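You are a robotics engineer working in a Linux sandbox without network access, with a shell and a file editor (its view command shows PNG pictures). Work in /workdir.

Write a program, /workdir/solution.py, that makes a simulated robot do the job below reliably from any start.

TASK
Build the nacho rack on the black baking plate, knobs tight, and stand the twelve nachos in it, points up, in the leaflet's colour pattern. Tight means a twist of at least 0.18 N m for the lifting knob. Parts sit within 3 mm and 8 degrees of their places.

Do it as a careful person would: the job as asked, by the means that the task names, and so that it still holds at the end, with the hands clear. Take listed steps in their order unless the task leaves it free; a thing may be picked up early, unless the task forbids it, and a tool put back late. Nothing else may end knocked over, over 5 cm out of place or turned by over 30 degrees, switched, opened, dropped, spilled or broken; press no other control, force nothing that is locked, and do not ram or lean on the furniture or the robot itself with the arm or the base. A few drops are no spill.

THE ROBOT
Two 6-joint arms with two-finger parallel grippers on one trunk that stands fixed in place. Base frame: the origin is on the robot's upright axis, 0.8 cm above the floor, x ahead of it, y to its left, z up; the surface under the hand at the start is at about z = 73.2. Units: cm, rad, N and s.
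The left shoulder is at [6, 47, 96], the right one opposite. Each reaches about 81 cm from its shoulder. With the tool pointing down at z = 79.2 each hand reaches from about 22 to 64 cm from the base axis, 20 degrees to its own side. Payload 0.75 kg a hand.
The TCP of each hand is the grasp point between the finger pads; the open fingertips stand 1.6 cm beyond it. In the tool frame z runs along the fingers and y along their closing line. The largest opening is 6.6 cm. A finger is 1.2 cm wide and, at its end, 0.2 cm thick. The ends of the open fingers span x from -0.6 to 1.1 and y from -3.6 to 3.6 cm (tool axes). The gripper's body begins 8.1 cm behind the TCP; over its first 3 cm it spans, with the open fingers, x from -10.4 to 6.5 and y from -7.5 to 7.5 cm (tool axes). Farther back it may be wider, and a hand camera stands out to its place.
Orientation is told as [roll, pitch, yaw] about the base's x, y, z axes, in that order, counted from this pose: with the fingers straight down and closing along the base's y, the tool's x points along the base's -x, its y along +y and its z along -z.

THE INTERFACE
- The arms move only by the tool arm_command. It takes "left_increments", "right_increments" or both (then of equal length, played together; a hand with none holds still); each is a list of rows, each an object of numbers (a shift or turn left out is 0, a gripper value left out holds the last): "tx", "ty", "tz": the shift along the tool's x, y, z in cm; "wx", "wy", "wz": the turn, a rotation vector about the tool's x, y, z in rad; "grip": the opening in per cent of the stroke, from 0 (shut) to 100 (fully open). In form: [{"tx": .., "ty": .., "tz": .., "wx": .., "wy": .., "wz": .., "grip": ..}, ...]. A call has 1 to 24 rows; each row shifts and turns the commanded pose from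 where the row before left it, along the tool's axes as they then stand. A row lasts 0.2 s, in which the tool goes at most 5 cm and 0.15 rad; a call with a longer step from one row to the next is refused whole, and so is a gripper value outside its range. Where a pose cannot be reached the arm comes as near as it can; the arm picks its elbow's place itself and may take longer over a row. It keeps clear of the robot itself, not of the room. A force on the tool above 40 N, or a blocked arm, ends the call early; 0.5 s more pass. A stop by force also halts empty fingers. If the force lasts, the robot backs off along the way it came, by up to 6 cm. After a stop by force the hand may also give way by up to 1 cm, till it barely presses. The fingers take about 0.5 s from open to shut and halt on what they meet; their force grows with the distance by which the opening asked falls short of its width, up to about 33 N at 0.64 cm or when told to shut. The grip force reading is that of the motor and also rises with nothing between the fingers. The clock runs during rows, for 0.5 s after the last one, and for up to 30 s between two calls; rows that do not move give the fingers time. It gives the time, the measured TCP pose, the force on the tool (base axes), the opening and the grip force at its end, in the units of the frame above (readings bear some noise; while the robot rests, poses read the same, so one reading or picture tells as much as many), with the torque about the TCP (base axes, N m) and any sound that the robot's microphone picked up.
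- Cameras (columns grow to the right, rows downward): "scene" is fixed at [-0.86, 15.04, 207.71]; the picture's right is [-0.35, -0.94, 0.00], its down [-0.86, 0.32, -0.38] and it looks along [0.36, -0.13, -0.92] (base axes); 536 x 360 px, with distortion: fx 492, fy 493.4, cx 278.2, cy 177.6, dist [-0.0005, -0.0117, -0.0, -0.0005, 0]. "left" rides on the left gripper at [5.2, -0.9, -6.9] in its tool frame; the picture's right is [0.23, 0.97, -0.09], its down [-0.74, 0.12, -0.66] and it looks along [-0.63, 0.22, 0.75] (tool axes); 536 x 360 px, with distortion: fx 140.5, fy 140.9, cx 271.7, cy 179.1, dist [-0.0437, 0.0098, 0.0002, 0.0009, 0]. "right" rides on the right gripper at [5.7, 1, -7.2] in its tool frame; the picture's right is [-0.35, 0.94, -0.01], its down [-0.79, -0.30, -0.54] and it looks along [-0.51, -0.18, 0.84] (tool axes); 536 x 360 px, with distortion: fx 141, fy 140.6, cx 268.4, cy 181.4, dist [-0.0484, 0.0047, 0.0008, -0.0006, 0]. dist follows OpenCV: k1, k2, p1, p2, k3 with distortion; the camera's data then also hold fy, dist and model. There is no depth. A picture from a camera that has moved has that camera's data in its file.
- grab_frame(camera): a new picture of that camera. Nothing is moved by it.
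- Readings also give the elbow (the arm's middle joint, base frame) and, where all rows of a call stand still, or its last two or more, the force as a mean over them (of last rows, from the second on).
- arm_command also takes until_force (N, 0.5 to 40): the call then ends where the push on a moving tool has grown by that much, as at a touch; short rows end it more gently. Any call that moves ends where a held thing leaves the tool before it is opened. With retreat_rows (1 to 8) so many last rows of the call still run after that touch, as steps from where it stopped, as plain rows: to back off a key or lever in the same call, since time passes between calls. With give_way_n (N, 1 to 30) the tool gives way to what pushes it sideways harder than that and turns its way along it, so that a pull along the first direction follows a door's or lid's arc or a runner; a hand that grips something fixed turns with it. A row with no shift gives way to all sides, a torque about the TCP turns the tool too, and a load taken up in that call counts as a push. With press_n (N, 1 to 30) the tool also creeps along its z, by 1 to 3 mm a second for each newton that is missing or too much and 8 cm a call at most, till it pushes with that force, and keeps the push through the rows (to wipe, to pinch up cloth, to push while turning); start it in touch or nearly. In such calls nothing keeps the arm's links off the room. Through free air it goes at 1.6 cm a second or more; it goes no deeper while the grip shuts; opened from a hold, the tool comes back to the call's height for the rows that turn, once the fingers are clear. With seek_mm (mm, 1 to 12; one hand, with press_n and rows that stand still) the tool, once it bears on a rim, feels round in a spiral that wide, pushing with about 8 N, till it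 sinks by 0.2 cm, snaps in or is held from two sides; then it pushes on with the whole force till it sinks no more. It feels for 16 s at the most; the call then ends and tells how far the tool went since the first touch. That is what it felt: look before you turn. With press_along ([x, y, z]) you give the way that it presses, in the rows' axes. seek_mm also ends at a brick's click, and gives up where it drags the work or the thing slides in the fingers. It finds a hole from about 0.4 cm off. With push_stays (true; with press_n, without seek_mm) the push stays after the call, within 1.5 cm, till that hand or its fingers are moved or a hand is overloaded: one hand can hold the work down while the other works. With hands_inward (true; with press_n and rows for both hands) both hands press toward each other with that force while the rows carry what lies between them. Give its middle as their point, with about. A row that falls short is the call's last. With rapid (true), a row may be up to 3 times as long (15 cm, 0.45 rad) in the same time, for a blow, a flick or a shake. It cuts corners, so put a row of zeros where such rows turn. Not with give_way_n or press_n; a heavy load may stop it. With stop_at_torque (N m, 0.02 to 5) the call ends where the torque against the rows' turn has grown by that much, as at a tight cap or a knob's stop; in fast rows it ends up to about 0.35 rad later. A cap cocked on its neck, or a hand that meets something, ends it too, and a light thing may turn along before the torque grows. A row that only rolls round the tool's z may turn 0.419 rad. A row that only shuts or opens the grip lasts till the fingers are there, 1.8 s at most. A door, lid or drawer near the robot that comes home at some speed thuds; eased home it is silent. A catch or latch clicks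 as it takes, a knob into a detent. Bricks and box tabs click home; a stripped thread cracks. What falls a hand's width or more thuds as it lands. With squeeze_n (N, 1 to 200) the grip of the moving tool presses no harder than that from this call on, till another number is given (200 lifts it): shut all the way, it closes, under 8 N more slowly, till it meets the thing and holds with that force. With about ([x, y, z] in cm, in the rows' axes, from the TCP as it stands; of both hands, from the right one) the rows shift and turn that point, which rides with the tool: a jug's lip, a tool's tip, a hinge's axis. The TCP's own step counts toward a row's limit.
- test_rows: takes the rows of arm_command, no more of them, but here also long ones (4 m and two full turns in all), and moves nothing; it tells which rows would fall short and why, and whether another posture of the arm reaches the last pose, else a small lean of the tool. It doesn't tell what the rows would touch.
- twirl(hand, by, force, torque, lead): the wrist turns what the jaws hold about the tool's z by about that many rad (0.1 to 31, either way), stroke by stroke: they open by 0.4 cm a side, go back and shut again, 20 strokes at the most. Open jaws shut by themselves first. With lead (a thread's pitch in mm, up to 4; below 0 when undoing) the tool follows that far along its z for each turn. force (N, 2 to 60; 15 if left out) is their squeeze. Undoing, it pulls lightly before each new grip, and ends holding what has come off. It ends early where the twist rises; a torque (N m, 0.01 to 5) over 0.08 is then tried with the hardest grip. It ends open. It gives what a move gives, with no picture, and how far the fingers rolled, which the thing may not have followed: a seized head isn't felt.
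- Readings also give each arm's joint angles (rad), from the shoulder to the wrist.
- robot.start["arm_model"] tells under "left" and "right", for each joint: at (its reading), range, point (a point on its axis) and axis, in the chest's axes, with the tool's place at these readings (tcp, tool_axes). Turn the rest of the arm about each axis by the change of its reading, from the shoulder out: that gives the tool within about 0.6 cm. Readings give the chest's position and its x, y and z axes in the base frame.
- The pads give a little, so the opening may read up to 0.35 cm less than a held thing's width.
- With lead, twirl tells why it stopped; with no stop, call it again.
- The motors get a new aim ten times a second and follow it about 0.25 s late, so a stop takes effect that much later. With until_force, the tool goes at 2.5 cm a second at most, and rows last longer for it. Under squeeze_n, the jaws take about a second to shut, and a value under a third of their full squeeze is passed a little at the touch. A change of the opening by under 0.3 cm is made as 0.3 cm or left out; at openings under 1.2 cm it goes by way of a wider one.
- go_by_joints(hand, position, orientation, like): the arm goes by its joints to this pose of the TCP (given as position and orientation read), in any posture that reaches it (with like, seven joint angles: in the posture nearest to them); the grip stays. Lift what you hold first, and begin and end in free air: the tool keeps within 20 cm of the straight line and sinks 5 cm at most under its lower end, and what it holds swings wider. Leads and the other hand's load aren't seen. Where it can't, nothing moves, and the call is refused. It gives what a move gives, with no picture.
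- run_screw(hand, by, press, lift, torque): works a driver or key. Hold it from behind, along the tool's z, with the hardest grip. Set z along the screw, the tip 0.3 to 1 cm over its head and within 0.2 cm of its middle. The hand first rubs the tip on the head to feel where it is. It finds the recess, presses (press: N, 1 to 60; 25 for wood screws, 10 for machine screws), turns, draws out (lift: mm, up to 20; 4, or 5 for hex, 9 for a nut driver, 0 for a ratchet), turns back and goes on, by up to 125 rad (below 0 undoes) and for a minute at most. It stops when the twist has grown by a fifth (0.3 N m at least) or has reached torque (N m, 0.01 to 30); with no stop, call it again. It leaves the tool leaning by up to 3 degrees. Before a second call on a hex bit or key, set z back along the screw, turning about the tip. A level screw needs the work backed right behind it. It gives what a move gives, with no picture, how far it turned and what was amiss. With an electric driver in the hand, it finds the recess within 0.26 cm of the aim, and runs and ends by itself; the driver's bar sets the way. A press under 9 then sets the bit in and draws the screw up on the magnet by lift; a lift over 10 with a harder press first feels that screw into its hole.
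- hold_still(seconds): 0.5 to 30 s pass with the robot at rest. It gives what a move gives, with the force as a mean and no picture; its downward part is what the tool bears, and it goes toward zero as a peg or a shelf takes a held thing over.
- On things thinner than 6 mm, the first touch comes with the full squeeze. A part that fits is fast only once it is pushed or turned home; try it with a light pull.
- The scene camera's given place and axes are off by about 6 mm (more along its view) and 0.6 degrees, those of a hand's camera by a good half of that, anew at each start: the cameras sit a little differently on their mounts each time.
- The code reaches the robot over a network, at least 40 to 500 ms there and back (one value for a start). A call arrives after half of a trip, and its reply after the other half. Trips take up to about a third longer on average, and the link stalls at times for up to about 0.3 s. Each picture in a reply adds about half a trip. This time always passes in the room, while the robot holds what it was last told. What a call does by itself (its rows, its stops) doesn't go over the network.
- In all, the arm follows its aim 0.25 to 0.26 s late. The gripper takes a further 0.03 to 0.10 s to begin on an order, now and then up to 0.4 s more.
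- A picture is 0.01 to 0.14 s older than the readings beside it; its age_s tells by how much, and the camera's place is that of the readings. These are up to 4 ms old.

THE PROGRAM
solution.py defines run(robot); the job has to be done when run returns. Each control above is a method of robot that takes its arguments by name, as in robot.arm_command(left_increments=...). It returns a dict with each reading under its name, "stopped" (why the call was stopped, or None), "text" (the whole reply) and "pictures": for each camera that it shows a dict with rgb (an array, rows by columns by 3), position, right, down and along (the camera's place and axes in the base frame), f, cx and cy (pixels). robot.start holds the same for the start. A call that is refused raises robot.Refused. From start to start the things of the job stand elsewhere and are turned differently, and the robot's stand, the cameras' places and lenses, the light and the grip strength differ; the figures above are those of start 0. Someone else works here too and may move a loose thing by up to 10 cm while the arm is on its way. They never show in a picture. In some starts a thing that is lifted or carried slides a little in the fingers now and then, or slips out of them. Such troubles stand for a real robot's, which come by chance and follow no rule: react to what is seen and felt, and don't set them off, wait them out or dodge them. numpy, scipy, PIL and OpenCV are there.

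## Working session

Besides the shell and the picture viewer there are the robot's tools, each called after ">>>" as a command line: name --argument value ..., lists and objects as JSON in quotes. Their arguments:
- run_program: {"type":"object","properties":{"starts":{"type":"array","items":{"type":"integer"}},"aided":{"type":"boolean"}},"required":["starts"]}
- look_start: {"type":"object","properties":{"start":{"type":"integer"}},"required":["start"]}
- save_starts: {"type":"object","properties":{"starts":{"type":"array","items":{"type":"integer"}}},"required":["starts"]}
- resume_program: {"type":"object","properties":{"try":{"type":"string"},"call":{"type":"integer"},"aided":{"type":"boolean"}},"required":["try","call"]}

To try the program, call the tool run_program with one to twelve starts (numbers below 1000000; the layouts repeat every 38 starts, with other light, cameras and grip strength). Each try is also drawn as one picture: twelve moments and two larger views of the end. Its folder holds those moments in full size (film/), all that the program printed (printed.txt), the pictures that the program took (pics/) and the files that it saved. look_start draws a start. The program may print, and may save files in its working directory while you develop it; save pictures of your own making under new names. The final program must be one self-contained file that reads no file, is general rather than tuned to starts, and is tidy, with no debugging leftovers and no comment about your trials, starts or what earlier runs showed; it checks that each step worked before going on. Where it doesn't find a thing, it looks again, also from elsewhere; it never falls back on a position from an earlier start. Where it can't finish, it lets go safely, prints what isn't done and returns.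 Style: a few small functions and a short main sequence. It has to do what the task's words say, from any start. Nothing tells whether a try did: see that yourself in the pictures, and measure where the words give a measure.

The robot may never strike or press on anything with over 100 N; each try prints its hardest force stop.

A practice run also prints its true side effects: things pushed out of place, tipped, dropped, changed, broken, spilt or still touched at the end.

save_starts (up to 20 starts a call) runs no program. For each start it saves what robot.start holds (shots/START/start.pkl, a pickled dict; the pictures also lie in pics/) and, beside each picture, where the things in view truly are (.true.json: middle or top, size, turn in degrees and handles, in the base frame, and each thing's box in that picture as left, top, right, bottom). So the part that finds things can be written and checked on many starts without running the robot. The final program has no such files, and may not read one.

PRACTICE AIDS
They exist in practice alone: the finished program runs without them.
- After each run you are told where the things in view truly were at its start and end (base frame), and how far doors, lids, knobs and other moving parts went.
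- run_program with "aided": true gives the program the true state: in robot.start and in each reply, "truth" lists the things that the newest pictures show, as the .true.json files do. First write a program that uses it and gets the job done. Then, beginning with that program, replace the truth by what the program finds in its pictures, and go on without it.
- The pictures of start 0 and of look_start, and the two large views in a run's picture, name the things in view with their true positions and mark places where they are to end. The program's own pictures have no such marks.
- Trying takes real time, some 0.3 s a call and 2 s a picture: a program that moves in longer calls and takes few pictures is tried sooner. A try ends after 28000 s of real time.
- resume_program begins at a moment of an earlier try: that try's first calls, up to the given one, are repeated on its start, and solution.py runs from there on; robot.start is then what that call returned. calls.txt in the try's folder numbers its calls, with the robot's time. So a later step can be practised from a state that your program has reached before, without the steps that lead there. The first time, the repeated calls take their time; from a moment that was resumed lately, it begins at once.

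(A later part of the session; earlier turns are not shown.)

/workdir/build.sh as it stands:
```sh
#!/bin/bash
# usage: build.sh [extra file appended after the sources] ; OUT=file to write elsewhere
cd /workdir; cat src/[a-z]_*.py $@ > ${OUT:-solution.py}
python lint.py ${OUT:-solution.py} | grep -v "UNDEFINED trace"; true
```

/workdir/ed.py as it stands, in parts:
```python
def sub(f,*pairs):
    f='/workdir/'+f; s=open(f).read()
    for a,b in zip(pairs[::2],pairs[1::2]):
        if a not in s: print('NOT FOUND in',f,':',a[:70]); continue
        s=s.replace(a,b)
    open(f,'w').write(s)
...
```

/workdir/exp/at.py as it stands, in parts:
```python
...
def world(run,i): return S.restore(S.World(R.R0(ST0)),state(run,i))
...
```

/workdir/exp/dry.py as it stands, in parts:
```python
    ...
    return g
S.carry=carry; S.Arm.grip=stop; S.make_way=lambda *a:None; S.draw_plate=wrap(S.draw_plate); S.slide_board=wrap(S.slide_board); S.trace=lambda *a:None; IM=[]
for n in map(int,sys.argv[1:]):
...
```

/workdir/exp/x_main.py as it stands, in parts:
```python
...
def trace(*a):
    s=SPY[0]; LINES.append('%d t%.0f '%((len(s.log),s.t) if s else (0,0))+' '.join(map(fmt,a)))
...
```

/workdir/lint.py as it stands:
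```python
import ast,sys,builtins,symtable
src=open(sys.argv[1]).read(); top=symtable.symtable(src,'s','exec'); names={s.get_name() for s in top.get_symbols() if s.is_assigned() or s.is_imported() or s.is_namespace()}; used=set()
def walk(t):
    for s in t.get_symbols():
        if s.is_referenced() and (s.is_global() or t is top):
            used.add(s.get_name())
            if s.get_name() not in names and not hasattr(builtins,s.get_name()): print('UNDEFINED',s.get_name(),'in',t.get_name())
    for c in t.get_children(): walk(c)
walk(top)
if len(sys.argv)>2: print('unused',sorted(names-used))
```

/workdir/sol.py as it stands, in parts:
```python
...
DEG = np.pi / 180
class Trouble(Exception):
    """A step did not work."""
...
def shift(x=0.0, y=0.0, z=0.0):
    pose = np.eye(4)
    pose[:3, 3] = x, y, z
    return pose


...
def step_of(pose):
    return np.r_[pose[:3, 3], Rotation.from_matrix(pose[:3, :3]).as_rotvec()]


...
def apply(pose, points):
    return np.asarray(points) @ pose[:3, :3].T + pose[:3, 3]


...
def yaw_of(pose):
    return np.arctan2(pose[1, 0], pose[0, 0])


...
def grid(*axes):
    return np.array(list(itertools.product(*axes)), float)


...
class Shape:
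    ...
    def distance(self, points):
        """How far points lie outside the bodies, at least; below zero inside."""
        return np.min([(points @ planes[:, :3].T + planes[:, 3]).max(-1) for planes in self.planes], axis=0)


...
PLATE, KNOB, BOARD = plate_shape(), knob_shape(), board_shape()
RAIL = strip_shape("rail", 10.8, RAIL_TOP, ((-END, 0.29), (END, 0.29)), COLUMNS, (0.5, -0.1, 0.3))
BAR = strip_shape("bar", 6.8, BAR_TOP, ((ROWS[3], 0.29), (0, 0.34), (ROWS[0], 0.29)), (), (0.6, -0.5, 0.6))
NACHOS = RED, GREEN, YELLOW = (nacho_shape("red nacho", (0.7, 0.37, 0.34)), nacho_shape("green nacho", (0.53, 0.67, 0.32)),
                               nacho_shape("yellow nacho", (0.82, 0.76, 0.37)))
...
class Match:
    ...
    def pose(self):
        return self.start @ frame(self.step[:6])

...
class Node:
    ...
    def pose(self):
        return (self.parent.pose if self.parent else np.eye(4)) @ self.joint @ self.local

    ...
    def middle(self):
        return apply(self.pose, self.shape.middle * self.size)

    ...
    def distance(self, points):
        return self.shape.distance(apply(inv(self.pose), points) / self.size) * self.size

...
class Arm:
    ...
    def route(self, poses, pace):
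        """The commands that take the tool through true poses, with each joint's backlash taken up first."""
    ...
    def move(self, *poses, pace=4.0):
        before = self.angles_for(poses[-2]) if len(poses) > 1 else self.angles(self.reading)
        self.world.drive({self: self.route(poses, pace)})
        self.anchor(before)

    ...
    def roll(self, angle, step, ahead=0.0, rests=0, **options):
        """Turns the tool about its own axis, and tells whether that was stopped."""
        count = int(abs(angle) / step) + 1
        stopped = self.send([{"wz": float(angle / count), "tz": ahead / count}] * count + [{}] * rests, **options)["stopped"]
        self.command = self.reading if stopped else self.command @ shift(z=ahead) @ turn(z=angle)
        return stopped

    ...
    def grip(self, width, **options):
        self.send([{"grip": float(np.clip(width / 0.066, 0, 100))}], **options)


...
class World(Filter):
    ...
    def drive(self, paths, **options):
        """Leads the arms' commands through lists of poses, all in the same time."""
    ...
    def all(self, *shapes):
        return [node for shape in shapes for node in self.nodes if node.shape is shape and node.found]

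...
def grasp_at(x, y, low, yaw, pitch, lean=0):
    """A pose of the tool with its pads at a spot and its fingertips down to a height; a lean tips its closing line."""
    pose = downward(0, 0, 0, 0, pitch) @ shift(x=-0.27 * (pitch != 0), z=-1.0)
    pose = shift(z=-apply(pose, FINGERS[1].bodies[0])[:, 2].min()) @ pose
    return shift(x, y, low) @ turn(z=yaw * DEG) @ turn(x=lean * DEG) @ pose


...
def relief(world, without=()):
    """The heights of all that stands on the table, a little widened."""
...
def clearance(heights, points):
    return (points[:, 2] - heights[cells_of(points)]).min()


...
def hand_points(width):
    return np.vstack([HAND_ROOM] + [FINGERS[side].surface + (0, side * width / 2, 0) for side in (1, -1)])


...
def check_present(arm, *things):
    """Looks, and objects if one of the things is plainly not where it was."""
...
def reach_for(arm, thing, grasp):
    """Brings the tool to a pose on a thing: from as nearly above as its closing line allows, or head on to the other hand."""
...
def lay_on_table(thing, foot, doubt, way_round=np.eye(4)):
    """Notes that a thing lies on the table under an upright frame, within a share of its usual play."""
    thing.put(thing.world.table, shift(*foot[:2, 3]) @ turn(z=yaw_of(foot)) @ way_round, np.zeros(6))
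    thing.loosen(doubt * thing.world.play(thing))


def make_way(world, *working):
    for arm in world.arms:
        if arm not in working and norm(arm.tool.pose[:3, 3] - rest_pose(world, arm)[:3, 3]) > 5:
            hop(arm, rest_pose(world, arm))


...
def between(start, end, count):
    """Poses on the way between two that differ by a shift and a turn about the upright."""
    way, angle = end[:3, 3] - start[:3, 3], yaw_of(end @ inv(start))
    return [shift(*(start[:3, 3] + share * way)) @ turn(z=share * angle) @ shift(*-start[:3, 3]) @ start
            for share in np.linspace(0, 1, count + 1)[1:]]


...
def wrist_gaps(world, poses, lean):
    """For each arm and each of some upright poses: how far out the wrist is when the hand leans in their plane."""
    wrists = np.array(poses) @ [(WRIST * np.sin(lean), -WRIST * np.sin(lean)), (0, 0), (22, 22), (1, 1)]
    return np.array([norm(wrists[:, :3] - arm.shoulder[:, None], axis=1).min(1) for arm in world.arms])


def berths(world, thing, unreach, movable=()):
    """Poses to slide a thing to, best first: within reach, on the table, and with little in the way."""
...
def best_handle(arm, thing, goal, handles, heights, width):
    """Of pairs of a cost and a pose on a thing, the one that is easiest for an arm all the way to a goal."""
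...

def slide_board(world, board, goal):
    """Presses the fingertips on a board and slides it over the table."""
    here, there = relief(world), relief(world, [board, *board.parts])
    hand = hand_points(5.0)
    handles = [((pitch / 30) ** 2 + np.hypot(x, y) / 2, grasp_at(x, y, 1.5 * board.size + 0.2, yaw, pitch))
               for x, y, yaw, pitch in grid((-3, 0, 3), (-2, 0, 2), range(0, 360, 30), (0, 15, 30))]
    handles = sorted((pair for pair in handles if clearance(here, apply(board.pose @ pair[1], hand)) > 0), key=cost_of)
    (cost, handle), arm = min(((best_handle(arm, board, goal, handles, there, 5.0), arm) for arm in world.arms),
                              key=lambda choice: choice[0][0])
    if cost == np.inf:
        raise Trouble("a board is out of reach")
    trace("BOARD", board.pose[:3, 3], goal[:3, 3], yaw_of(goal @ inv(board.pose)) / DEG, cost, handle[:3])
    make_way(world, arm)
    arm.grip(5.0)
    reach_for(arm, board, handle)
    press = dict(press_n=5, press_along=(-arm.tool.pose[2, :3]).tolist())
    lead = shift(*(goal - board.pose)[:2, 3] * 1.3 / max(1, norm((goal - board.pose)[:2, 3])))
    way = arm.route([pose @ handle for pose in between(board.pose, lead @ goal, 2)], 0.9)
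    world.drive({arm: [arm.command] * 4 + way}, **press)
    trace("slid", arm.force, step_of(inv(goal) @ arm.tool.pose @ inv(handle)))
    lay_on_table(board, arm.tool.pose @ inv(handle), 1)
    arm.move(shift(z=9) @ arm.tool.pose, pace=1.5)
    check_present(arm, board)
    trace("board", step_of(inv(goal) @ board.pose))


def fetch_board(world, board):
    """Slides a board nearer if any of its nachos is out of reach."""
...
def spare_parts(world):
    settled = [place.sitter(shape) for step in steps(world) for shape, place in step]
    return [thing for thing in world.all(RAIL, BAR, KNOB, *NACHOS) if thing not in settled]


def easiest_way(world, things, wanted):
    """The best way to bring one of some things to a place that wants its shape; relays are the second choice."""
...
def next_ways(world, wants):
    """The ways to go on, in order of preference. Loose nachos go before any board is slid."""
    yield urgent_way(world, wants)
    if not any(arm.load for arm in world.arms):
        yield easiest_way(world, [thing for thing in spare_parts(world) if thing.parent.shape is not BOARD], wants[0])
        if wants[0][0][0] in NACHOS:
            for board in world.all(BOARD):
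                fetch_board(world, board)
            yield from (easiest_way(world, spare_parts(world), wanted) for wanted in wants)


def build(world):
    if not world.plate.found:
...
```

```bash
cd /workdir && grep -h " slid " runs/019*/trace.txt | cut -c1-120 | head; python - <<'E'
from ed import *
sub('src/k_slide.py','''def slide_board(world, board, goal):
    """Presses the fingertips on a board and slides it over the table."""
    here, there = relief(world), relief(world, [board, *board.parts])
    hand = hand_points(5.0)
    handles = [((pitch / 30) ** 2 + np.hypot(x, y) / 2, grasp_at(x, y, 1.5 * board.size + 0.2, yaw, pitch))
               for x, y, yaw, pitch in grid((-3, 0, 3), (-2, 0, 2), range(0, 360, 30), (0, 15, 30))]
    handles = sorted((pair for pair in handles if clearance(here, apply(board.pose @ pair[1], hand)) > 0), key=cost_of)
    (cost, handle), arm = min(((best_handle(arm, board, goal, handles, there, 5.0), arm) for arm in world.arms),
                              key=lambda choice: choice[0][0])
    if cost == np.inf:
        raise Trouble("a board is out of reach")
    trace("BOARD", board.pose[:3, 3], goal[:3, 3], yaw_of(goal @ inv(board.pose)) / DEG, cost, handle[:3])
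    make_way(world, arm)
    arm.grip(5.0)
    reach_for(arm, board, handle)
    press = dict(press_n=5, press_along=(-arm.tool.pose[2, :3]).tolist())
    lead = shift(*(goal - board.pose)[:2, 3] * 1.3 / max(1, norm((goal - board.pose)[:2, 3])))
    way = arm.route([pose @ handle for pose in between(board.pose, lead @ goal, 2)], 0.9)
    world.drive({arm: [arm.command] * 4 + way}, **press)
    trace("slid", arm.force, step_of(inv(goal) @ arm.tool.pose @ inv(handle)))
    lay_on_table(board, arm.tool.pose @ inv(handle), 1)
    arm.move(shift(z=9) @ arm.tool.pose, pace=1.5)
    check_present(arm, board)
    trace("board", step_of(inv(goal) @ board.pose))
''','''def slide(world, thing, goal):
    """Presses both fingertips on a flat thing and slides it over the table."""
    here, there, top = relief(world), relief(world, [thing, *thing.parts]), 2 * thing.shape.middle[2] * thing.size
    hand, tips = hand_points(5.0), grid([0.3], (-2.5, 2.5), [2])
    handles = [((pitch / 30) ** 2 + np.hypot(x, y) / 2, grasp_at(x, y, top + 0.2, yaw, pitch))
               for x, y, yaw, pitch in grid((-3, 0, 3), (-2, 0, 2), range(0, 360, 30), (0, 15, 30))]
    handles = sorted(((cost, handle) for cost, handle in handles if clearance(here, apply(thing.pose @ handle, hand)) > 0
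                      and thing.distance(apply(thing.pose @ handle, tips)).max() < 0), key=cost_of)
    (cost, handle), arm = min(((best_handle(arm, thing, goal, handles, there, 5.0), arm) for arm in world.arms),
                              key=lambda choice: choice[0][0])
    if cost == np.inf:
        raise Trouble(f"a {thing.shape.name} is out of reach")
    trace("SLIDE", thing.pose[:3, 3], goal[:3, 3], yaw_of(goal @ inv(thing.pose)) / DEG, cost, handle[:3])
    make_way(world, arm)
    arm.grip(5.0)
    reach_for(arm, thing, handle)
    press = dict(press_n=5, press_along=(-arm.tool.pose[2, :3]).tolist())
    lead = shift(*(goal - thing.pose)[:2, 3] * 1.3 / max(1, norm((goal - thing.pose)[:2, 3])))
    way = arm.route([pose @ handle for pose in between(thing.pose, lead @ goal, 2)], 0.9)
    world.drive({arm: [arm.command] * 4 + way}, **press)
    trace("slid", arm.force, step_of(inv(goal) @ arm.tool.pose @ inv(handle)))
    lay_on_table(thing, arm.tool.pose @ inv(handle), 1)
    arm.move(shift(z=9) @ arm.tool.pose, pace=1.5)
    check_present(arm, thing)
    trace("slid to", step_of(inv(goal) @ thing.pose))


def fetch_strip(world, strip):
    """Slides a rail or bar to where it can be gripped, mostly lengthwise so that it does not roll."""
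    def unreach(pose):
        along, across = abs(inv(strip.pose) @ pose)[:2, 3]
        return max(25 - pose[0, 3], 0) + max(wrist_gaps(world, [pose], 0).min() - 57, 0) + max(across - 0.6 * along, 0)

    slide(world, strip, berths(world, strip, unreach)[0])
''','slide_board(world, board, goal)','slide(world, board, goal)')
sub('src/m_task.py','slide_board(','slide(','''    if not any(arm.load for arm in world.arms):
        yield easiest_way(world, [thing for thing in spare_parts(world) if thing.parent.shape is not BOARD], wants[0])
        if wants[0][0][0] in NACHOS:
            for board in world.all(BOARD):
                fetch_board(world, board)
            yield from (easiest_way(world, spare_parts(world), wanted) for wanted in wants)
''','''    if not any(arm.load for arm in world.arms):
        shape, loose = wants[0][0][0], [thing for thing in spare_parts(world) if thing.parent.shape is not BOARD]
        yield easiest_way(world, loose, wants[0])
        for board in world.all(BOARD) if shape in NACHOS else []:
            fetch_board(world, board)
        for strip in [thing for thing in loose if thing.shape is shape in (RAIL, BAR) and thing.upright][:1]:
            fetch_strip(world, strip)
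        yield from (easiest_way(world, spare_parts(world), wanted) for wanted in wants)
''')
E
OUT=sol.py ./build.sh; sed -i 's/S.slide_board=wrap(S.slide_board)/S.slide=wrap(S.slide)/' exp/dry.py; python exp/dry.py 21; python exp/mock.py 21
```

```text
706 t913 slid [8.20 2.80 6.50] [-0.17 0.48 -0.18 -1.16 -1.55 -1.07]
549 t713 slid [9.50 -2.50 7.70] [-0.15 -0.05 -0.10 -2.30 0.75 1.25]
995 t1237 slid [-10.60 3.40 7.40] [-0.37 -1.96 -0.16 -1.22 0.38 -0.04]
528 t789 slid [9.00 3.30 7.40] [-0.03 -0.00 -0.09 2.56 0.38 -1.14]
1121 t1680 slid [-9.30 -5.00 5.90] [-0.00 1.66 -0.16 0.60 0.04 0.15]
21 16s 23 raR0 raL0/-10>t raL0 raR0/19>t raR0 RAIL(6,10,-0) raR30 baR0 baL-10 knR0 knL0 rL0 yR0 gR0 yL0 rR0 gL20 gL0 yR0 rR0 gL0 yL0 rR0
21 True sim 829 cpu 21
```

```bash
cd /workdir && ./build.sh exp/x_main.py
```

```text
(no output)
```

>>> run_program --starts '[0,5,7,11,21,32,48,52]' --aided true

```text
start 0: the program ran to its end; ended at 1386 s after 1002 calls; force stops 0; side effects: none; picture: runs/024_start0/film.png
truly, at the start (base frame, cm): baking plate middle [51.2, 2.1, 75.2], turned -100.0 degrees; slotted rail middle [34.1, 12.5, 74.0], turned -96.0 degrees; slotted rail middle [31.7, -15.1, 74.0], turned -92.0 degrees; slotted rail middle [64.8, 18.0, 74.0], turned -84.0 degrees; slotted rail middle [38.0, -7.4, 74.0], turned -105.0 degrees; clamp bar middle [44.4, 38.2, 73.6], turned -114.0 degrees; clamp bar middle [32.5, -35.2, 73.6], turned -2.0 degrees; spinach nacho middle [50.4, 28.8, 75.7], turned 74.0 degrees; spinach nacho middle [49.2, -24.4, 75.3], turned 41.0 degrees; spinach nacho middle [56.3, -31.3, 75.7], turned 50.0 degrees; spinach nacho middle [57.8, -23.8, 75.7], turned 50.0 degrees; beetroot nacho middle [53.5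, -29.0, 75.7], turned 50.0 degrees; beetroot nacho middle [60.6, -26.2, 75.7], turned -130.0 degrees; beetroot nacho middle [53.9, 27.8, 75.7], turned 75.0 degrees; beetroot nacho middle [48.5, 22.4, 75.7], turned 74.0 degrees; corn nacho middle [55.7, 20.3, 75.7], turned -106.0 degrees
truly, at the end (base frame, cm): baking plate middle [43.5, 0.7, 75.2], turned -100.0 degrees; slotted rail middle [45.2, 0.4, 74.6], turned -100.0 degrees; slotted rail middle [41.8, 1.1, 74.6], turned -100.0 degrees; slotted rail middle [48.8, -0.2, 74.6], turned -100.0 degrees; slotted rail middle [38.3, 1.6, 74.6], turned -100.0 degrees; clamp bar middle [45.2, 9.8, 75.7], turned -100.0 degrees; clamp bar middle [42.0, -8.3, 75.7], turned -100.0 degrees; spinach nacho middle [42.8, 6.6, 76.5], turned 80.0 degrees; spinach nacho middle [48.9, 0.0, 76.5], turned 80.0 degrees; spinach nacho middle [38.4, 1.8, 76.5], turned 80.0 degrees; spinach nacho middle [44.2, -5.0, 76.5], turned 79.0 degrees; beetroot nacho middle [41.9, 1.2, 76.5], turned 80.0 degrees; beetroot nacho middle [45.2, 0.4, 76.5], turned -100.0 degrees; beetroot nacho middle [37.4, -3.7, 76.5], turned 81.0 degrees; beetroot nacho middle [49.8, 5.1, 76.5], turned 80.0 degrees; corn nacho middle [40.9, -4.2, 76.5], turned -100.0 degrees
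Trouble: the knob is not where it was
The rack is built and loaded.
calls 1002 t 1386 cpu 55

start 5: the program ran to its end; ended at 1442 s after 1139 calls; force stops 0; side effects: none; picture: runs/024_start5/film.png
truly, at the start (base frame, cm): baking plate middle [46.9, 1.5, 76.3], turned 78.0 degrees; slotted rail middle [23.9, 11.3, 75.0], turned -101.0 degrees; slotted rail middle [21.9, -11.5, 75.0], turned -91.0 degrees; slotted rail middle [31.9, 6.0, 75.0], turned -83.0 degrees; slotted rail middle [27.1, -14.4, 75.0], turned -90.0 degrees; clamp bar middle [30.5, 25.5, 74.6], turned -3.0 degrees; clamp bar middle [25.1, -34.2, 74.6], turned 29.0 degrees; spinach nacho middle [42.8, -26.7, 76.8], turned 112.0 degrees; spinach nacho middle [36.9, -21.6, 76.8], turned -69.0 degrees; spinach nacho middle [42.6, 27.5, 76.3], turned -108.0 degrees; spinach nacho middle [43.7, 22.2, 76.8], turned 77.0 degrees; beetroot nacho middle [51.0, 20.5, 76.8], turned 77.0 degrees; beetroot nacho middle [48.9, 28.0, 76.8], turned -103.0 degrees; beetroot nacho middle [39.2, -28.0, 76.8], turned -70.0 degrees; beetroot nacho middle [52.6, 27.1, 76.8], turned 76.0 degrees; corn nacho middle [40.4, -20.3, 76.8], turned 110.0 degrees
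truly, at the end (base frame, cm): baking plate middle [39.4, 1.3, 76.3], turned 76.0 degrees; slotted rail middle [41.1, 0.8, 75.7], turned -104.0 degrees; slotted rail middle [44.7, 0.0, 75.7], turned -104.0 degrees; slotted rail middle [37.7, 1.8, 75.7], turned -104.0 degrees; slotted rail middle [34.2, 2.6, 75.7], turned -104.0 degrees; clamp bar middle [41.7, 10.3, 76.8], turned 76.0 degrees; clamp bar middle [37.2, -7.6, 76.8], turned -104.0 degrees; spinach nacho middle [34.3, 2.7, 77.6], turned 76.0 degrees; spinach nacho middle [39.9, -4.4, 77.6], turned -104.0 degrees; spinach nacho middle [44.8, 0.1, 77.6], turned 76.0 degrees; spinach nacho middle [39.0, 7.2, 77.6], turned 76.0 degrees; beetroot nacho middle [46.0, 5.4, 77.6], turned 76.0 degrees; beetroot nacho middle [41.1, 0.9, 77.6], turned -105.0 degrees; beetroot nacho middle [32.9, -2.8, 77.6], turned -104.0 degrees; beetroot nacho middle [37.7, 1.7, 77.6], turned 76.0 degrees; corn nacho middle [35.6, 8.0, 77.6], turned 76.0 degrees
Trouble: the rail is not where it was
Trouble: the red nacho does not go into its place
The rack is built and loaded.
calls 1139 t 1442 cpu 99

start 7: the program ran to its end; ended at 2356 s after 1573 calls; force stops 0; side effects: none; picture: runs/024_start7/film.png
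truly, at the start (base frame, cm): baking plate middle [52.1, 5.5, 76.8], turned -77.0 degrees; slotted rail middle [25.8, 18.3, 75.5], turned -89.0 degrees; slotted rail middle [43.3, -11.6, 75.5], turned -73.0 degrees; slotted rail middle [34.3, 21.4, 75.5], turned -63.0 degrees; slotted rail middle [32.7, -13.9, 75.5], turned -86.0 degrees; clamp bar middle [62.2, 41.3, 75.2], turned 22.0 degrees; clamp bar middle [39.9, -26.7, 75.2], turned -64.0 degrees; spinach nacho middle [42.2, 30.8, 77.3], turned 117.0 degrees; spinach nacho middle [48.9, 34.2, 77.3], turned -63.0 degrees; spinach nacho middle [57.3, -17.9, 77.3], turned 137.0 degrees; spinach nacho middle [52.0, 28.2, 77.3], turned -63.0 degrees; beetroot nacho middle [48.6, 26.5, 77.3], turned 116.0 degrees; beetroot nacho middle [62.1, -22.7, 77.3], turned -45.0 degrees; beetroot nacho middle [64.7, -20.0, 77.3], turned 135.0 degrees; corn nacho middle [45.3, 24.8, 77.3], turned -64.0 degrees; corn nacho middle [59.5, -25.3, 77.3], turned 135.0 degrees
truly, at the end (base frame, cm): baking plate middle [42.3, -0.4, 76.8], turned -77.0 degrees; slotted rail middle [47.5, 0.8, 76.2], turned -77.0 degrees; slotted rail middle [37.1, -1.6, 76.2], turned -77.0 degrees; slotted rail middle [44.1, 0.0, 76.2], turned -77.0 degrees; slotted rail middle [40.6, -0.7, 76.2], turned -77.0 degrees; clamp bar middle [40.2, 8.6, 77.3], turned 103.0 degrees; clamp bar middle [44.4, -9.3, 77.3], turned -77.0 degrees; spinach nacho middle [39.3, 4.8, 78.1], turned 103.0 degrees; spinach nacho middle [37.1, -1.5, 78.1], turned -77.0 degrees; spinach nacho middle [45.3, -5.2, 78.1], turned -77.0 degrees; spinach nacho middle [47.5, 0.7, 78.1], turned -77.0 degrees; beetroot nacho middle [46.2, 6.3, 78.1], turned 103.0 degrees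; beetroot nacho middle [62.6, -12.9, 76.9], turned -46.0 degrees; beetroot nacho middle [44.1, 0.0, 78.1], turned 103.0 degrees; beetroot nacho middle [40.6, -0.7, 78.1], turned -77.0 degrees; corn nacho middle [42.8, 5.5, 78.1], turned -76.0 degrees
Trouble: no red nacho can be brought to its place
Trouble: no red nacho can be brought to its place
Trouble: no red nacho can be brought to its place
Trouble: no red nacho can be brought to its place
Trouble: no red nacho can be brought to its place
Trouble: no red nacho can be brought to its place
Trouble: no red nacho can be brought to its place
Trouble: no red nacho can be brought to its place
Trouble: no red nacho can be brought to its place
Trouble: no red nacho can be brought to its place
Trouble: no red nacho can be brought to its place
Trouble: no red nacho can be brought to its place
Trouble: no red nacho can be brought to its place
Trouble: no red nacho can be brought to its place
Trouble: no red nacho can be brought to its place
Not done: a red nacho is not in its place
calls 1573 t 2356 cpu 131

start 11: the program ran to its end; ended at 1615 s after 973 calls; force stops 0; side effects: none; picture: runs/024_start11/film.png
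truly, at the start (base frame, cm): baking plate middle [46.4, 6.7, 76.1], turned -102.0 degrees; slotted rail middle [26.0, 19.6, 74.7], turned -109.0 degrees; slotted rail middle [22.2, -4.1, 74.7], turned -96.0 degrees; slotted rail middle [34.5, 23.2, 74.7], turned 95.0 degrees; slotted rail middle [32.4, -5.3, 74.7], turned 82.0 degrees; clamp bar middle [27.1, 48.3, 74.3], turned -179.0 degrees; clamp bar middle [29.5, -18.7, 74.3], turned 83.0 degrees; spinach nacho middle [46.2, 35.0, 76.7], turned 112.0 degrees; spinach nacho middle [50.0, 36.6, 76.7], turned 112.0 degrees; spinach nacho middle [53.8, 38.1, 76.7], turned 112.0 degrees; spinach nacho middle [46.4, 26.8, 76.2], turned 97.0 degrees; beetroot nacho middle [50.2, -20.0, 76.7], turned 72.0 degrees; beetroot nacho middle [46.4, -18.6, 76.7], turned -110.0 degrees; beetroot nacho middle [56.5, -14.3, 76.7], turned -109.0 degrees; beetroot nacho middle [54.1, -21.3, 76.7], turned -109.0 degrees; corn nacho middle [52.8, 29.8, 76.7], turned 111.0 degrees
truly, at the end (base frame, cm): baking plate middle [35.7, 6.8, 76.1], turned -101.0 degrees; slotted rail middle [37.6, 6.5, 75.5], turned -101.0 degrees; slotted rail middle [41.5, 5.6, 75.5], turned -101.0 degrees; slotted rail middle [33.9, 7.2, 75.5], turned 79.0 degrees; slotted rail middle [30.1, 8.0, 75.5], turned 79.0 degrees; clamp bar middle [37.7, 16.8, 76.7], turned -101.0 degrees; clamp bar middle [33.8, -3.0, 76.7], turned 79.0 degrees; spinach nacho middle [36.5, 0.4, 77.5], turned 79.0 degrees; spinach nacho middle [35.0, 13.1, 77.5], turned 79.0 degrees; spinach nacho middle [30.1, 7.9, 77.5], turned 79.0 degrees; spinach nacho middle [41.4, 5.6, 77.5], turned 79.0 degrees; beetroot nacho middle [29.0, 2.2, 77.5], turned 79.0 degrees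; beetroot nacho middle [33.8, 7.1, 77.5], turned -101.0 degrees; beetroot nacho middle [42.6, 11.5, 77.5], turned -101.0 degrees; beetroot nacho middle [37.6, 6.5, 77.5], turned -101.0 degrees; corn nacho middle [38.8, 12.2, 77.5], turned 79.0 degrees
Trouble: the rail is not where it was
The rack is built and loaded.
calls 973 t 1614 cpu 60

start 21: the program ran to its end; ended at 1609 s after 1248 calls; force stops 0; side effects: none; picture: runs/024_start21/film.png
truly, at the start (base frame, cm): baking plate middle [36.3, -2.8, 75.7], turned -91.0 degrees; slotted rail middle [18.8, 10.5, 74.4], turned -87.0 degrees; slotted rail middle [20.3, -15.6, 74.4], turned -86.0 degrees; slotted rail middle [24.1, 8.3, 74.4], turned -90.0 degrees; slotted rail middle [25.7, -18.1, 74.4], turned -90.0 degrees; clamp bar middle [24.7, 33.5, 74.0], turned -102.0 degrees; clamp bar middle [31.7, -23.6, 74.0], turned -157.0 degrees; spinach nacho middle [45.1, 16.1, 76.2], turned 101.0 degrees; spinach nacho middle [36.1, 21.5, 76.2], turned -79.0 degrees; spinach nacho middle [41.3, 15.3, 76.2], turned 101.0 degrees; spinach nacho middle [38.9, -28.3, 76.2], turned 103.0 degrees; beetroot nacho middle [39.9, 22.2, 76.2], turned 101.0 degrees; beetroot nacho middle [42.7, -27.5, 76.2], turned 103.0 degrees; beetroot nacho middle [45.0, -19.8, 76.2], turned -78.0 degrees; beetroot nacho middle [46.5, -26.6, 76.2], turned 102.0 degrees; corn nacho middle [37.4, -21.4, 76.2], turned -78.0 degrees
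truly, at the end (base frame, cm): baking plate middle [36.0, -2.7, 75.7], turned -94.0 degrees; slotted rail middle [41.6, -3.1, 75.1], turned -94.0 degrees; slotted rail middle [38.0, -2.8, 75.1], turned -94.0 degrees; slotted rail middle [34.3, -2.5, 75.1], turned -94.0 degrees; slotted rail middle [30.6, -2.4, 75.0], turned -94.0 degrees; clamp bar middle [36.7, 6.9, 76.2], turned -94.0 degrees; clamp bar middle [35.5, -12.3, 76.2], turned 86.0 degrees; spinach nacho middle [37.5, -8.6, 77.0], turned 86.0 degrees; spinach nacho middle [30.5, -2.4, 77.0], turned -94.0 degrees; spinach nacho middle [34.6, 3.1, 77.0], turned 87.0 degrees; spinach nacho middle [41.7, -2.9, 77.0], turned 86.0 degrees; beetroot nacho middle [42.0, 2.7, 77.0], turned 86.0 degrees; beetroot nacho middle [34.2, -2.6, 77.0], turned 86.0 degrees; beetroot nacho middle [37.7, -2.7, 77.0], turned -94.0 degrees; beetroot nacho middle [30.2, -8.1, 77.0], turned 86.0 degrees; corn nacho middle [41.2, -8.6, 77.0], turned -94.0 degrees
Trouble: the rail is not where it was
The rack is built and loaded.
calls 1248 t 1608 cpu 84

start 32: the program ran to its end; ended at 2367 s after 1144 calls; force stops 0; side effects: none; picture: runs/024_start32/film.png
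truly, at the start (base frame, cm): baking plate middle [45.3, -8.1, 76.0], turned -114.0 degrees; slotted rail middle [25.9, 11.5, 74.6], turned -106.0 degrees; slotted rail middle [20.4, -20.3, 74.6], turned -104.0 degrees; slotted rail middle [60.2, -2.7, 74.6], turned -99.0 degrees; slotted rail middle [28.7, -16.1, 74.6], turned -88.0 degrees; clamp bar middle [37.9, 36.2, 74.2], turned 150.0 degrees; clamp bar middle [24.8, -37.9, 74.2], turned 152.0 degrees; spinach nacho middle [43.5, 19.7, 76.6], turned 79.0 degrees; spinach nacho middle [50.2, 10.9, 76.6], turned 79.0 degrees; spinach nacho middle [51.6, 18.1, 76.6], turned 79.0 degrees; spinach nacho middle [34.5, -39.6, 76.6], turned 85.0 degrees; beetroot nacho middle [43.3, -32.9, 76.6], turned 85.0 degrees; beetroot nacho middle [42.7, -40.3, 76.6], turned 85.0 degrees; beetroot nacho middle [35.1, -32.3, 76.6], turned 85.0 degrees; beetroot nacho middle [39.2, -32.6, 76.6], turned 85.0 degrees; corn nacho middle [42.1, 12.5, 76.6], turned -101.0 degrees
truly, at the end (base frame, cm): baking plate middle [38.5, -5.7, 76.0], turned -101.0 degrees; slotted rail middle [36.5, -5.3, 75.3], turned -101.0 degrees; slotted rail middle [15.8, -27.8, 74.6], turned -79.0 degrees; slotted rail middle [40.4, -6.0, 75.3], turned -101.0 degrees; slotted rail middle [32.7, -4.6, 75.3], turned -101.0 degrees; clamp bar middle [37.9, 36.2, 74.2], turned 150.0 degrees; clamp bar middle [24.8, -37.9, 74.2], turned 152.0 degrees; spinach nacho middle [43.5, 19.7, 76.6], turned 79.0 degrees; spinach nacho middle [50.2, 10.9, 76.6], turned 79.0 degrees; spinach nacho middle [51.6, 18.1, 76.6], turned 79.0 degrees; spinach nacho middle [34.5, -39.6, 76.6], turned 85.0 degrees; beetroot nacho middle [43.3, -32.9, 76.6], turned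 85.0 degrees; beetroot nacho middle [42.7, -40.3, 76.6], turned 85.0 degrees; beetroot nacho middle [35.1, -32.3, 76.6], turned 85.0 degrees; beetroot nacho middle [39.2, -32.6, 76.6], turned 85.0 degrees; corn nacho middle [42.1, 12.5, 76.6], turned -101.0 degrees
Trouble: the rail is not where it was
Trouble: the rail is not where it was
Trouble: right hand out of reach, approached as far as the arm can
Trouble: right hand out of reach, approached as far as the arm can
Trouble: right hand out of reach, approached as far as the arm can
Trouble: right hand out of reach, approached as far as the arm can
Trouble: right hand out of reach, approached as far as the arm can
Trouble: right hand out of reach, approached as far as the arm can
Trouble: right hand out of reach, approached as far as the arm can
Trouble: right hand out of reach, approached as far as the arm can
Trouble: right hand out of reach, approached as far as the arm can
Trouble: right hand out of reach, approached as far as the arm can
Trouble: stopped in row 4 (right hand): the held thing left the tool; the commanded pose is now the measured one
Trouble: no rail can be brought to its place
Trouble: no rail can be brought to its place
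Not done: a rail is not in its place; a bar is not in its place; a bar is not in its place; a knob is not in its place; a knob is not in its place; a red nacho is not in its place; a green nacho is not in its place; a yellow nacho is not in its place; a yellow nacho is not in its place; a red nacho is not in its place; a green nacho is not in its place; a green nacho is not in its place; a red nacho is not in its place; a yellow nacho is not in its place; a yellow nacho is not in its place; a green nacho is not in its place; a red nacho is not in its place
calls 1144 t 2366 cpu 391

start 48: the program ran to its end; ended at 2601 s after 2082 calls; force stops 0; side effects: nr knob1 is still touched; picture: runs/024_start48/film.png
truly, at the start (base frame, cm): baking plate middle [52.4, 2.7, 76.7], turned -89.0 degrees; slotted rail middle [36.4, 12.9, 75.4], turned -86.0 degrees; slotted rail middle [36.3, -17.2, 75.4], turned -97.0 degrees; slotted rail middle [63.5, 1.9, 75.4], turned -89.0 degrees; slotted rail middle [42.7, -9.0, 75.4], turned -83.0 degrees; clamp bar middle [41.5, 33.8, 75.0], turned 76.0 degrees; clamp bar middle [40.8, -33.4, 75.0], turned -78.0 degrees; spinach nacho middle [60.3, 26.0, 77.2], turned 94.0 degrees; spinach nacho middle [56.6, 25.7, 77.2], turned 94.0 degrees; spinach nacho middle [59.1, -26.6, 77.2], turned -105.0 degrees; spinach nacho middle [62.6, -27.6, 77.2], turned -105.0 degrees; beetroot nacho middle [53.2, -25.5, 76.7], turned -114.0 degrees; beetroot nacho middle [64.5, -21.3, 77.2], turned -105.0 degrees; beetroot nacho middle [57.4, -19.1, 77.2], turned -105.0 degrees; beetroot nacho middle [61.0, -20.2, 77.2], turned 73.0 degrees; corn nacho middle [56.1, 32.4, 77.2], turned -87.0 degrees
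truly, at the end (base frame, cm): baking plate middle [41.8, 3.9, 76.7], turned -100.0 degrees; slotted rail middle [43.5, 3.5, 76.1], turned -101.0 degrees; slotted rail middle [36.6, 4.9, 76.1], turned -101.0 degrees; slotted rail middle [47.0, 2.9, 76.1], turned -100.0 degrees; slotted rail middle [40.1, 4.3, 76.1], turned -101.0 degrees; clamp bar middle [43.4, 12.8, 77.2], turned 80.0 degrees; clamp bar middle [40.1, -5.1, 77.2], turned -101.0 degrees; spinach nacho middle [60.3, 26.0, 77.2], turned 94.0 degrees; spinach nacho middle [56.6, 25.7, 77.2], turned 94.0 degrees; spinach nacho middle [59.1, -26.6, 77.2], turned -105.0 degrees; spinach nacho middle [62.6, -27.6, 77.2], turned -105.0 degrees; beetroot nacho middle [53.2, -25.5, 76.7], turned -114.0 degrees; beetroot nacho middle [64.5, -21.3, 77.2], turned -105.0 degrees; beetroot nacho middle [57.4, -19.1, 77.2], turned -105.0 degrees; beetroot nacho middle [61.0, -20.2, 77.2], turned 73.0 degrees; corn nacho middle [56.1, 32.4, 77.2], turned -87.0 degrees
Trouble: a knob does not get tight
Trouble: a knob does not get tight
Trouble: a knob does not get tight
Trouble: the knob is not in the left hand
EXC Cap()
calls 2082 t 2601 cpu 62

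start 52: the program ran to its end; ended at 1220 s after 993 calls; force stops 0; side effects: none; picture: runs/024_start52/film.png
truly, at the start (base frame, cm): baking plate middle [53.8, -2.1, 76.2], turned -109.0 degrees; slotted rail middle [30.9, 12.5, 74.8], turned -101.0 degrees; slotted rail middle [38.5, -6.1, 74.8], turned -102.0 degrees; slotted rail middle [41.4, 24.3, 74.8], turned 75.0 degrees; slotted rail middle [28.2, -15.2, 74.8], turned -107.0 degrees; clamp bar middle [49.3, 32.4, 74.3], turned -7.0 degrees; clamp bar middle [60.0, -37.4, 74.3], turned 31.0 degrees; spinach nacho middle [59.0, 25.5, 76.8], turned -100.0 degrees; spinach nacho middle [51.2, -30.4, 76.8], turned -102.0 degrees; spinach nacho middle [47.0, -29.5, 76.8], turned 78.0 degrees; spinach nacho middle [50.7, 18.3, 76.3], turned 83.0 degrees; beetroot nacho middle [44.4, -21.0, 76.8], turned -102.0 degrees; beetroot nacho middle [61.9, 17.1, 76.8], turned 80.0 degrees; beetroot nacho middle [52.8, -22.8, 76.8], turned -102.0 degrees; beetroot nacho middle [48.6, -21.9, 76.8], turned 78.0 degrees; corn nacho middle [57.7, 17.8, 76.8], turned 80.0 degrees
truly, at the end (base frame, cm): baking plate middle [40.9, 1.5, 76.2], turned -108.0 degrees; slotted rail middle [42.9, 0.8, 75.5], turned -108.0 degrees; slotted rail middle [39.0, 2.1, 75.5], turned -108.0 degrees; slotted rail middle [46.7, -0.3, 75.5], turned 72.0 degrees; slotted rail middle [35.1, 3.4, 75.5], turned -108.0 degrees; clamp bar middle [44.2, 11.6, 76.8], turned 72.0 degrees; clamp bar middle [37.7, -8.7, 76.8], turned 72.0 degrees; spinach nacho middle [40.8, 8.1, 77.7], turned -108.0 degrees; spinach nacho middle [35.0, 3.4, 77.7], turned -108.0 degrees; spinach nacho middle [41.0, -5.2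, 77.7], turned 72.0 degrees; spinach nacho middle [46.7, -0.2, 77.7], turned -107.0 degrees; beetroot nacho middle [42.9, 0.7, 77.7], turned -108.0 degrees; beetroot nacho middle [48.6, 5.7, 77.7], turned 72.0 degrees; beetroot nacho middle [33.1, -2.7, 77.7], turned -108.0 degrees; beetroot nacho middle [39.0, 2.2, 77.7], turned 72.0 degrees; corn nacho middle [44.7, 6.8, 77.7], turned 72.0 degrees
The rack is built and loaded.
calls 993 t 1220 cpu 52
```

```bash
cd /workdir; for s in 0 5 7 11 21 32 48 52; do echo == $s; grep "FOUND\|TROUBLE\|STRAY\|SLIDE" runs/024_start$s/trace.txt | cut -c1-110 | head -12; done
```

```text
== 0
48 t74 FOUND (1 2 4 2 2 4 3 4) 0.93
59 t108 STRAY green nacho ([48.78 -24.51 74.60] [-0.86 0.00 -0.51])
445 t631 TROUBLE the knob is not where it was
493 t705 FOUND (1 2 4 2 2 4 4 4) 0.93
1002 t1386 FOUND (1 2 4 2 2 4 4 4) 0.93
== 5
48 t65 FOUND (1 2 4 2 2 4 3 3) 0.94
59 t96 STRAY green nacho ([42.69 27.23 76.47] [0.00 0.00 1.00])
71 t124 STRAY yellow nacho False
83 t149 STRAY yellow nacho False
94 t172 STRAY yellow nacho False
120 t209 FOUND (1 2 4 2 2 4 4 3) 0.94
131 t243 STRAY yellow nacho ([33.50 -29.84 76.36] [-0.00 -0.00 1.00])
280 t412 TROUBLE the rail is not where it was
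328 t477 FOUND (1 2 4 2 2 4 4 4) 0.94
965 t1221 TROUBLE the red nacho does not go into its place
1016 t1295 FOUND (1 2 4 2 2 4 4 4) 0.94
1139 t1442 FOUND (1 2 4 2 2 4 4 4) 0.94
== 7
48 t75 FOUND (1 2 4 2 2 3 4 4) 0.94
56 t108 STRAY red nacho ([61.45 -14.16 76.67] [-0.00 0.00 1.00])
499 t769 SLIDE [59.46 -20.75 74.79] [54.96 -24.75 74.79] -0.00 0.37 [-0.84 -0.50 0.22 0.00 -0.48 0.87 0.13 0.0
831 t1200 TROUBLE no red nacho can be brought to its place
879 t1275 FOUND (1 2 4 2 2 4 4 4) 0.94
955 t1366 TROUBLE no red nacho can be brought to its place
1003 t1441 FOUND (1 2 4 2 2 4 4 4) 0.94
1003 t1441 TROUBLE no red nacho can be brought to its place
1049 t1515 FOUND (1 2 4 2 2 4 4 4) 0.94
1049 t1515 TROUBLE no red nacho can be brought to its place
1095 t1588 FOUND (1 2 4 2 2 4 4 4) 0.94
1095 t1588 TROUBLE no red nacho can be brought to its place
== 11
48 t87 FOUND (1 2 4 2 2 4 3 4) 1.02
59 t127 STRAY green nacho ([46.14 26.92 76.26] [0.00 0.00 1.00])
87 t172 TROUBLE the rail is not where it was
135 t260 FOUND (1 2 4 2 2 4 4 4) 1.02
973 t1614 FOUND (1 2 4 2 2 4 4 4) 1.02
== 21
48 t69 FOUND (1 2 4 2 2 4 4 4) 0.98
188 t252 SLIDE [18.94 10.52 73.74] [24.94 0.52 73.74] -0.00 0.78 [0.00 1.00 -0.00 -0.00 0.97 -0.00 -0.26 -0.00
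206 t286 TROUBLE the rail is not where it was
254 t356 FOUND (1 2 4 2 2 4 4 4) 0.98
1050 t1353 FOUND (1 2 4 2 2 4 4 4) 0.98
1166 t1495 FOUND (1 2 4 2 2 4 4 4) 0.98
1248 t1608 FOUND (1 2 4 2 2 4 4 4) 0.98
== 32
48 t87 FOUND (1 2 4 2 2 4 4 4) 1.03
112 t195 TROUBLE the rail is not where it was
160 t282 FOUND (1 2 4 2 2 4 4 4) 1.03
249 t418 TROUBLE the rail is not where it was
297 t506 FOUND (1 2 4 2 2 4 4 4) 1.03
307 t528 TROUBLE right hand out of reach, approached as far as the arm can
356 t618 FOUND (1 2 4 2 2 4 4 4) 1.03
368 t640 TROUBLE right hand out of reach, approached as far as the arm can
417 t731 FOUND (1 2 4 2 2 4 4 4) 1.03
427 t751 TROUBLE right hand out of reach, approached as far as the arm can
476 t842 FOUND (1 2 4 2 2 4 4 4) 1.03
486 t862 TROUBLE right hand out of reach, approached as far as the arm can
== 48
48 t65 FOUND (1 2 4 2 2 3 4 4) 0.93
59 t97 STRAY red nacho ([53.16 -25.73 76.59] [0.00 -0.00 1.00])
698 t833 TROUBLE a knob does not get tight
747 t901 FOUND (1 2 4 2 2 4 4 4) 0.92
1186 t1453 TROUBLE a knob does not get tight
1235 t1520 FOUND (1 2 4 2 2 4 4 4) 0.92
1666 t2065 TROUBLE a knob does not get tight
1715 t2133 FOUND (1 2 4 2 2 4 4 4) 0.92
1826 t2272 TROUBLE the knob is not in the left hand
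1874 t2337 FOUND (1 2 4 2 2 4 4 4) 0.92
== 52
48 t67 FOUND (1 2 4 2 2 4 3 4) 1.08
59 t103 STRAY green nacho ([50.87 17.31 75.10] [-0.87 -0.01 -0.50])
574 t752 SLIDE [58.49 21.29 73.86] [53.99 21.29 73.86] -0.00 0.35 [0.84 0.50 -0.22 -0.00 0.48 -0.87 -0.13 -0.0
933 t1137 SLIDE [53.75 21.45 73.87] [58.49 21.29 73.86] -0.39 0.26 [0.48 0.87 -0.13 -0.00 0.84 -0.50 -0.22 -0.
993 t1220 FOUND (1 2 4 2 2 4 4 4) 1.08
```

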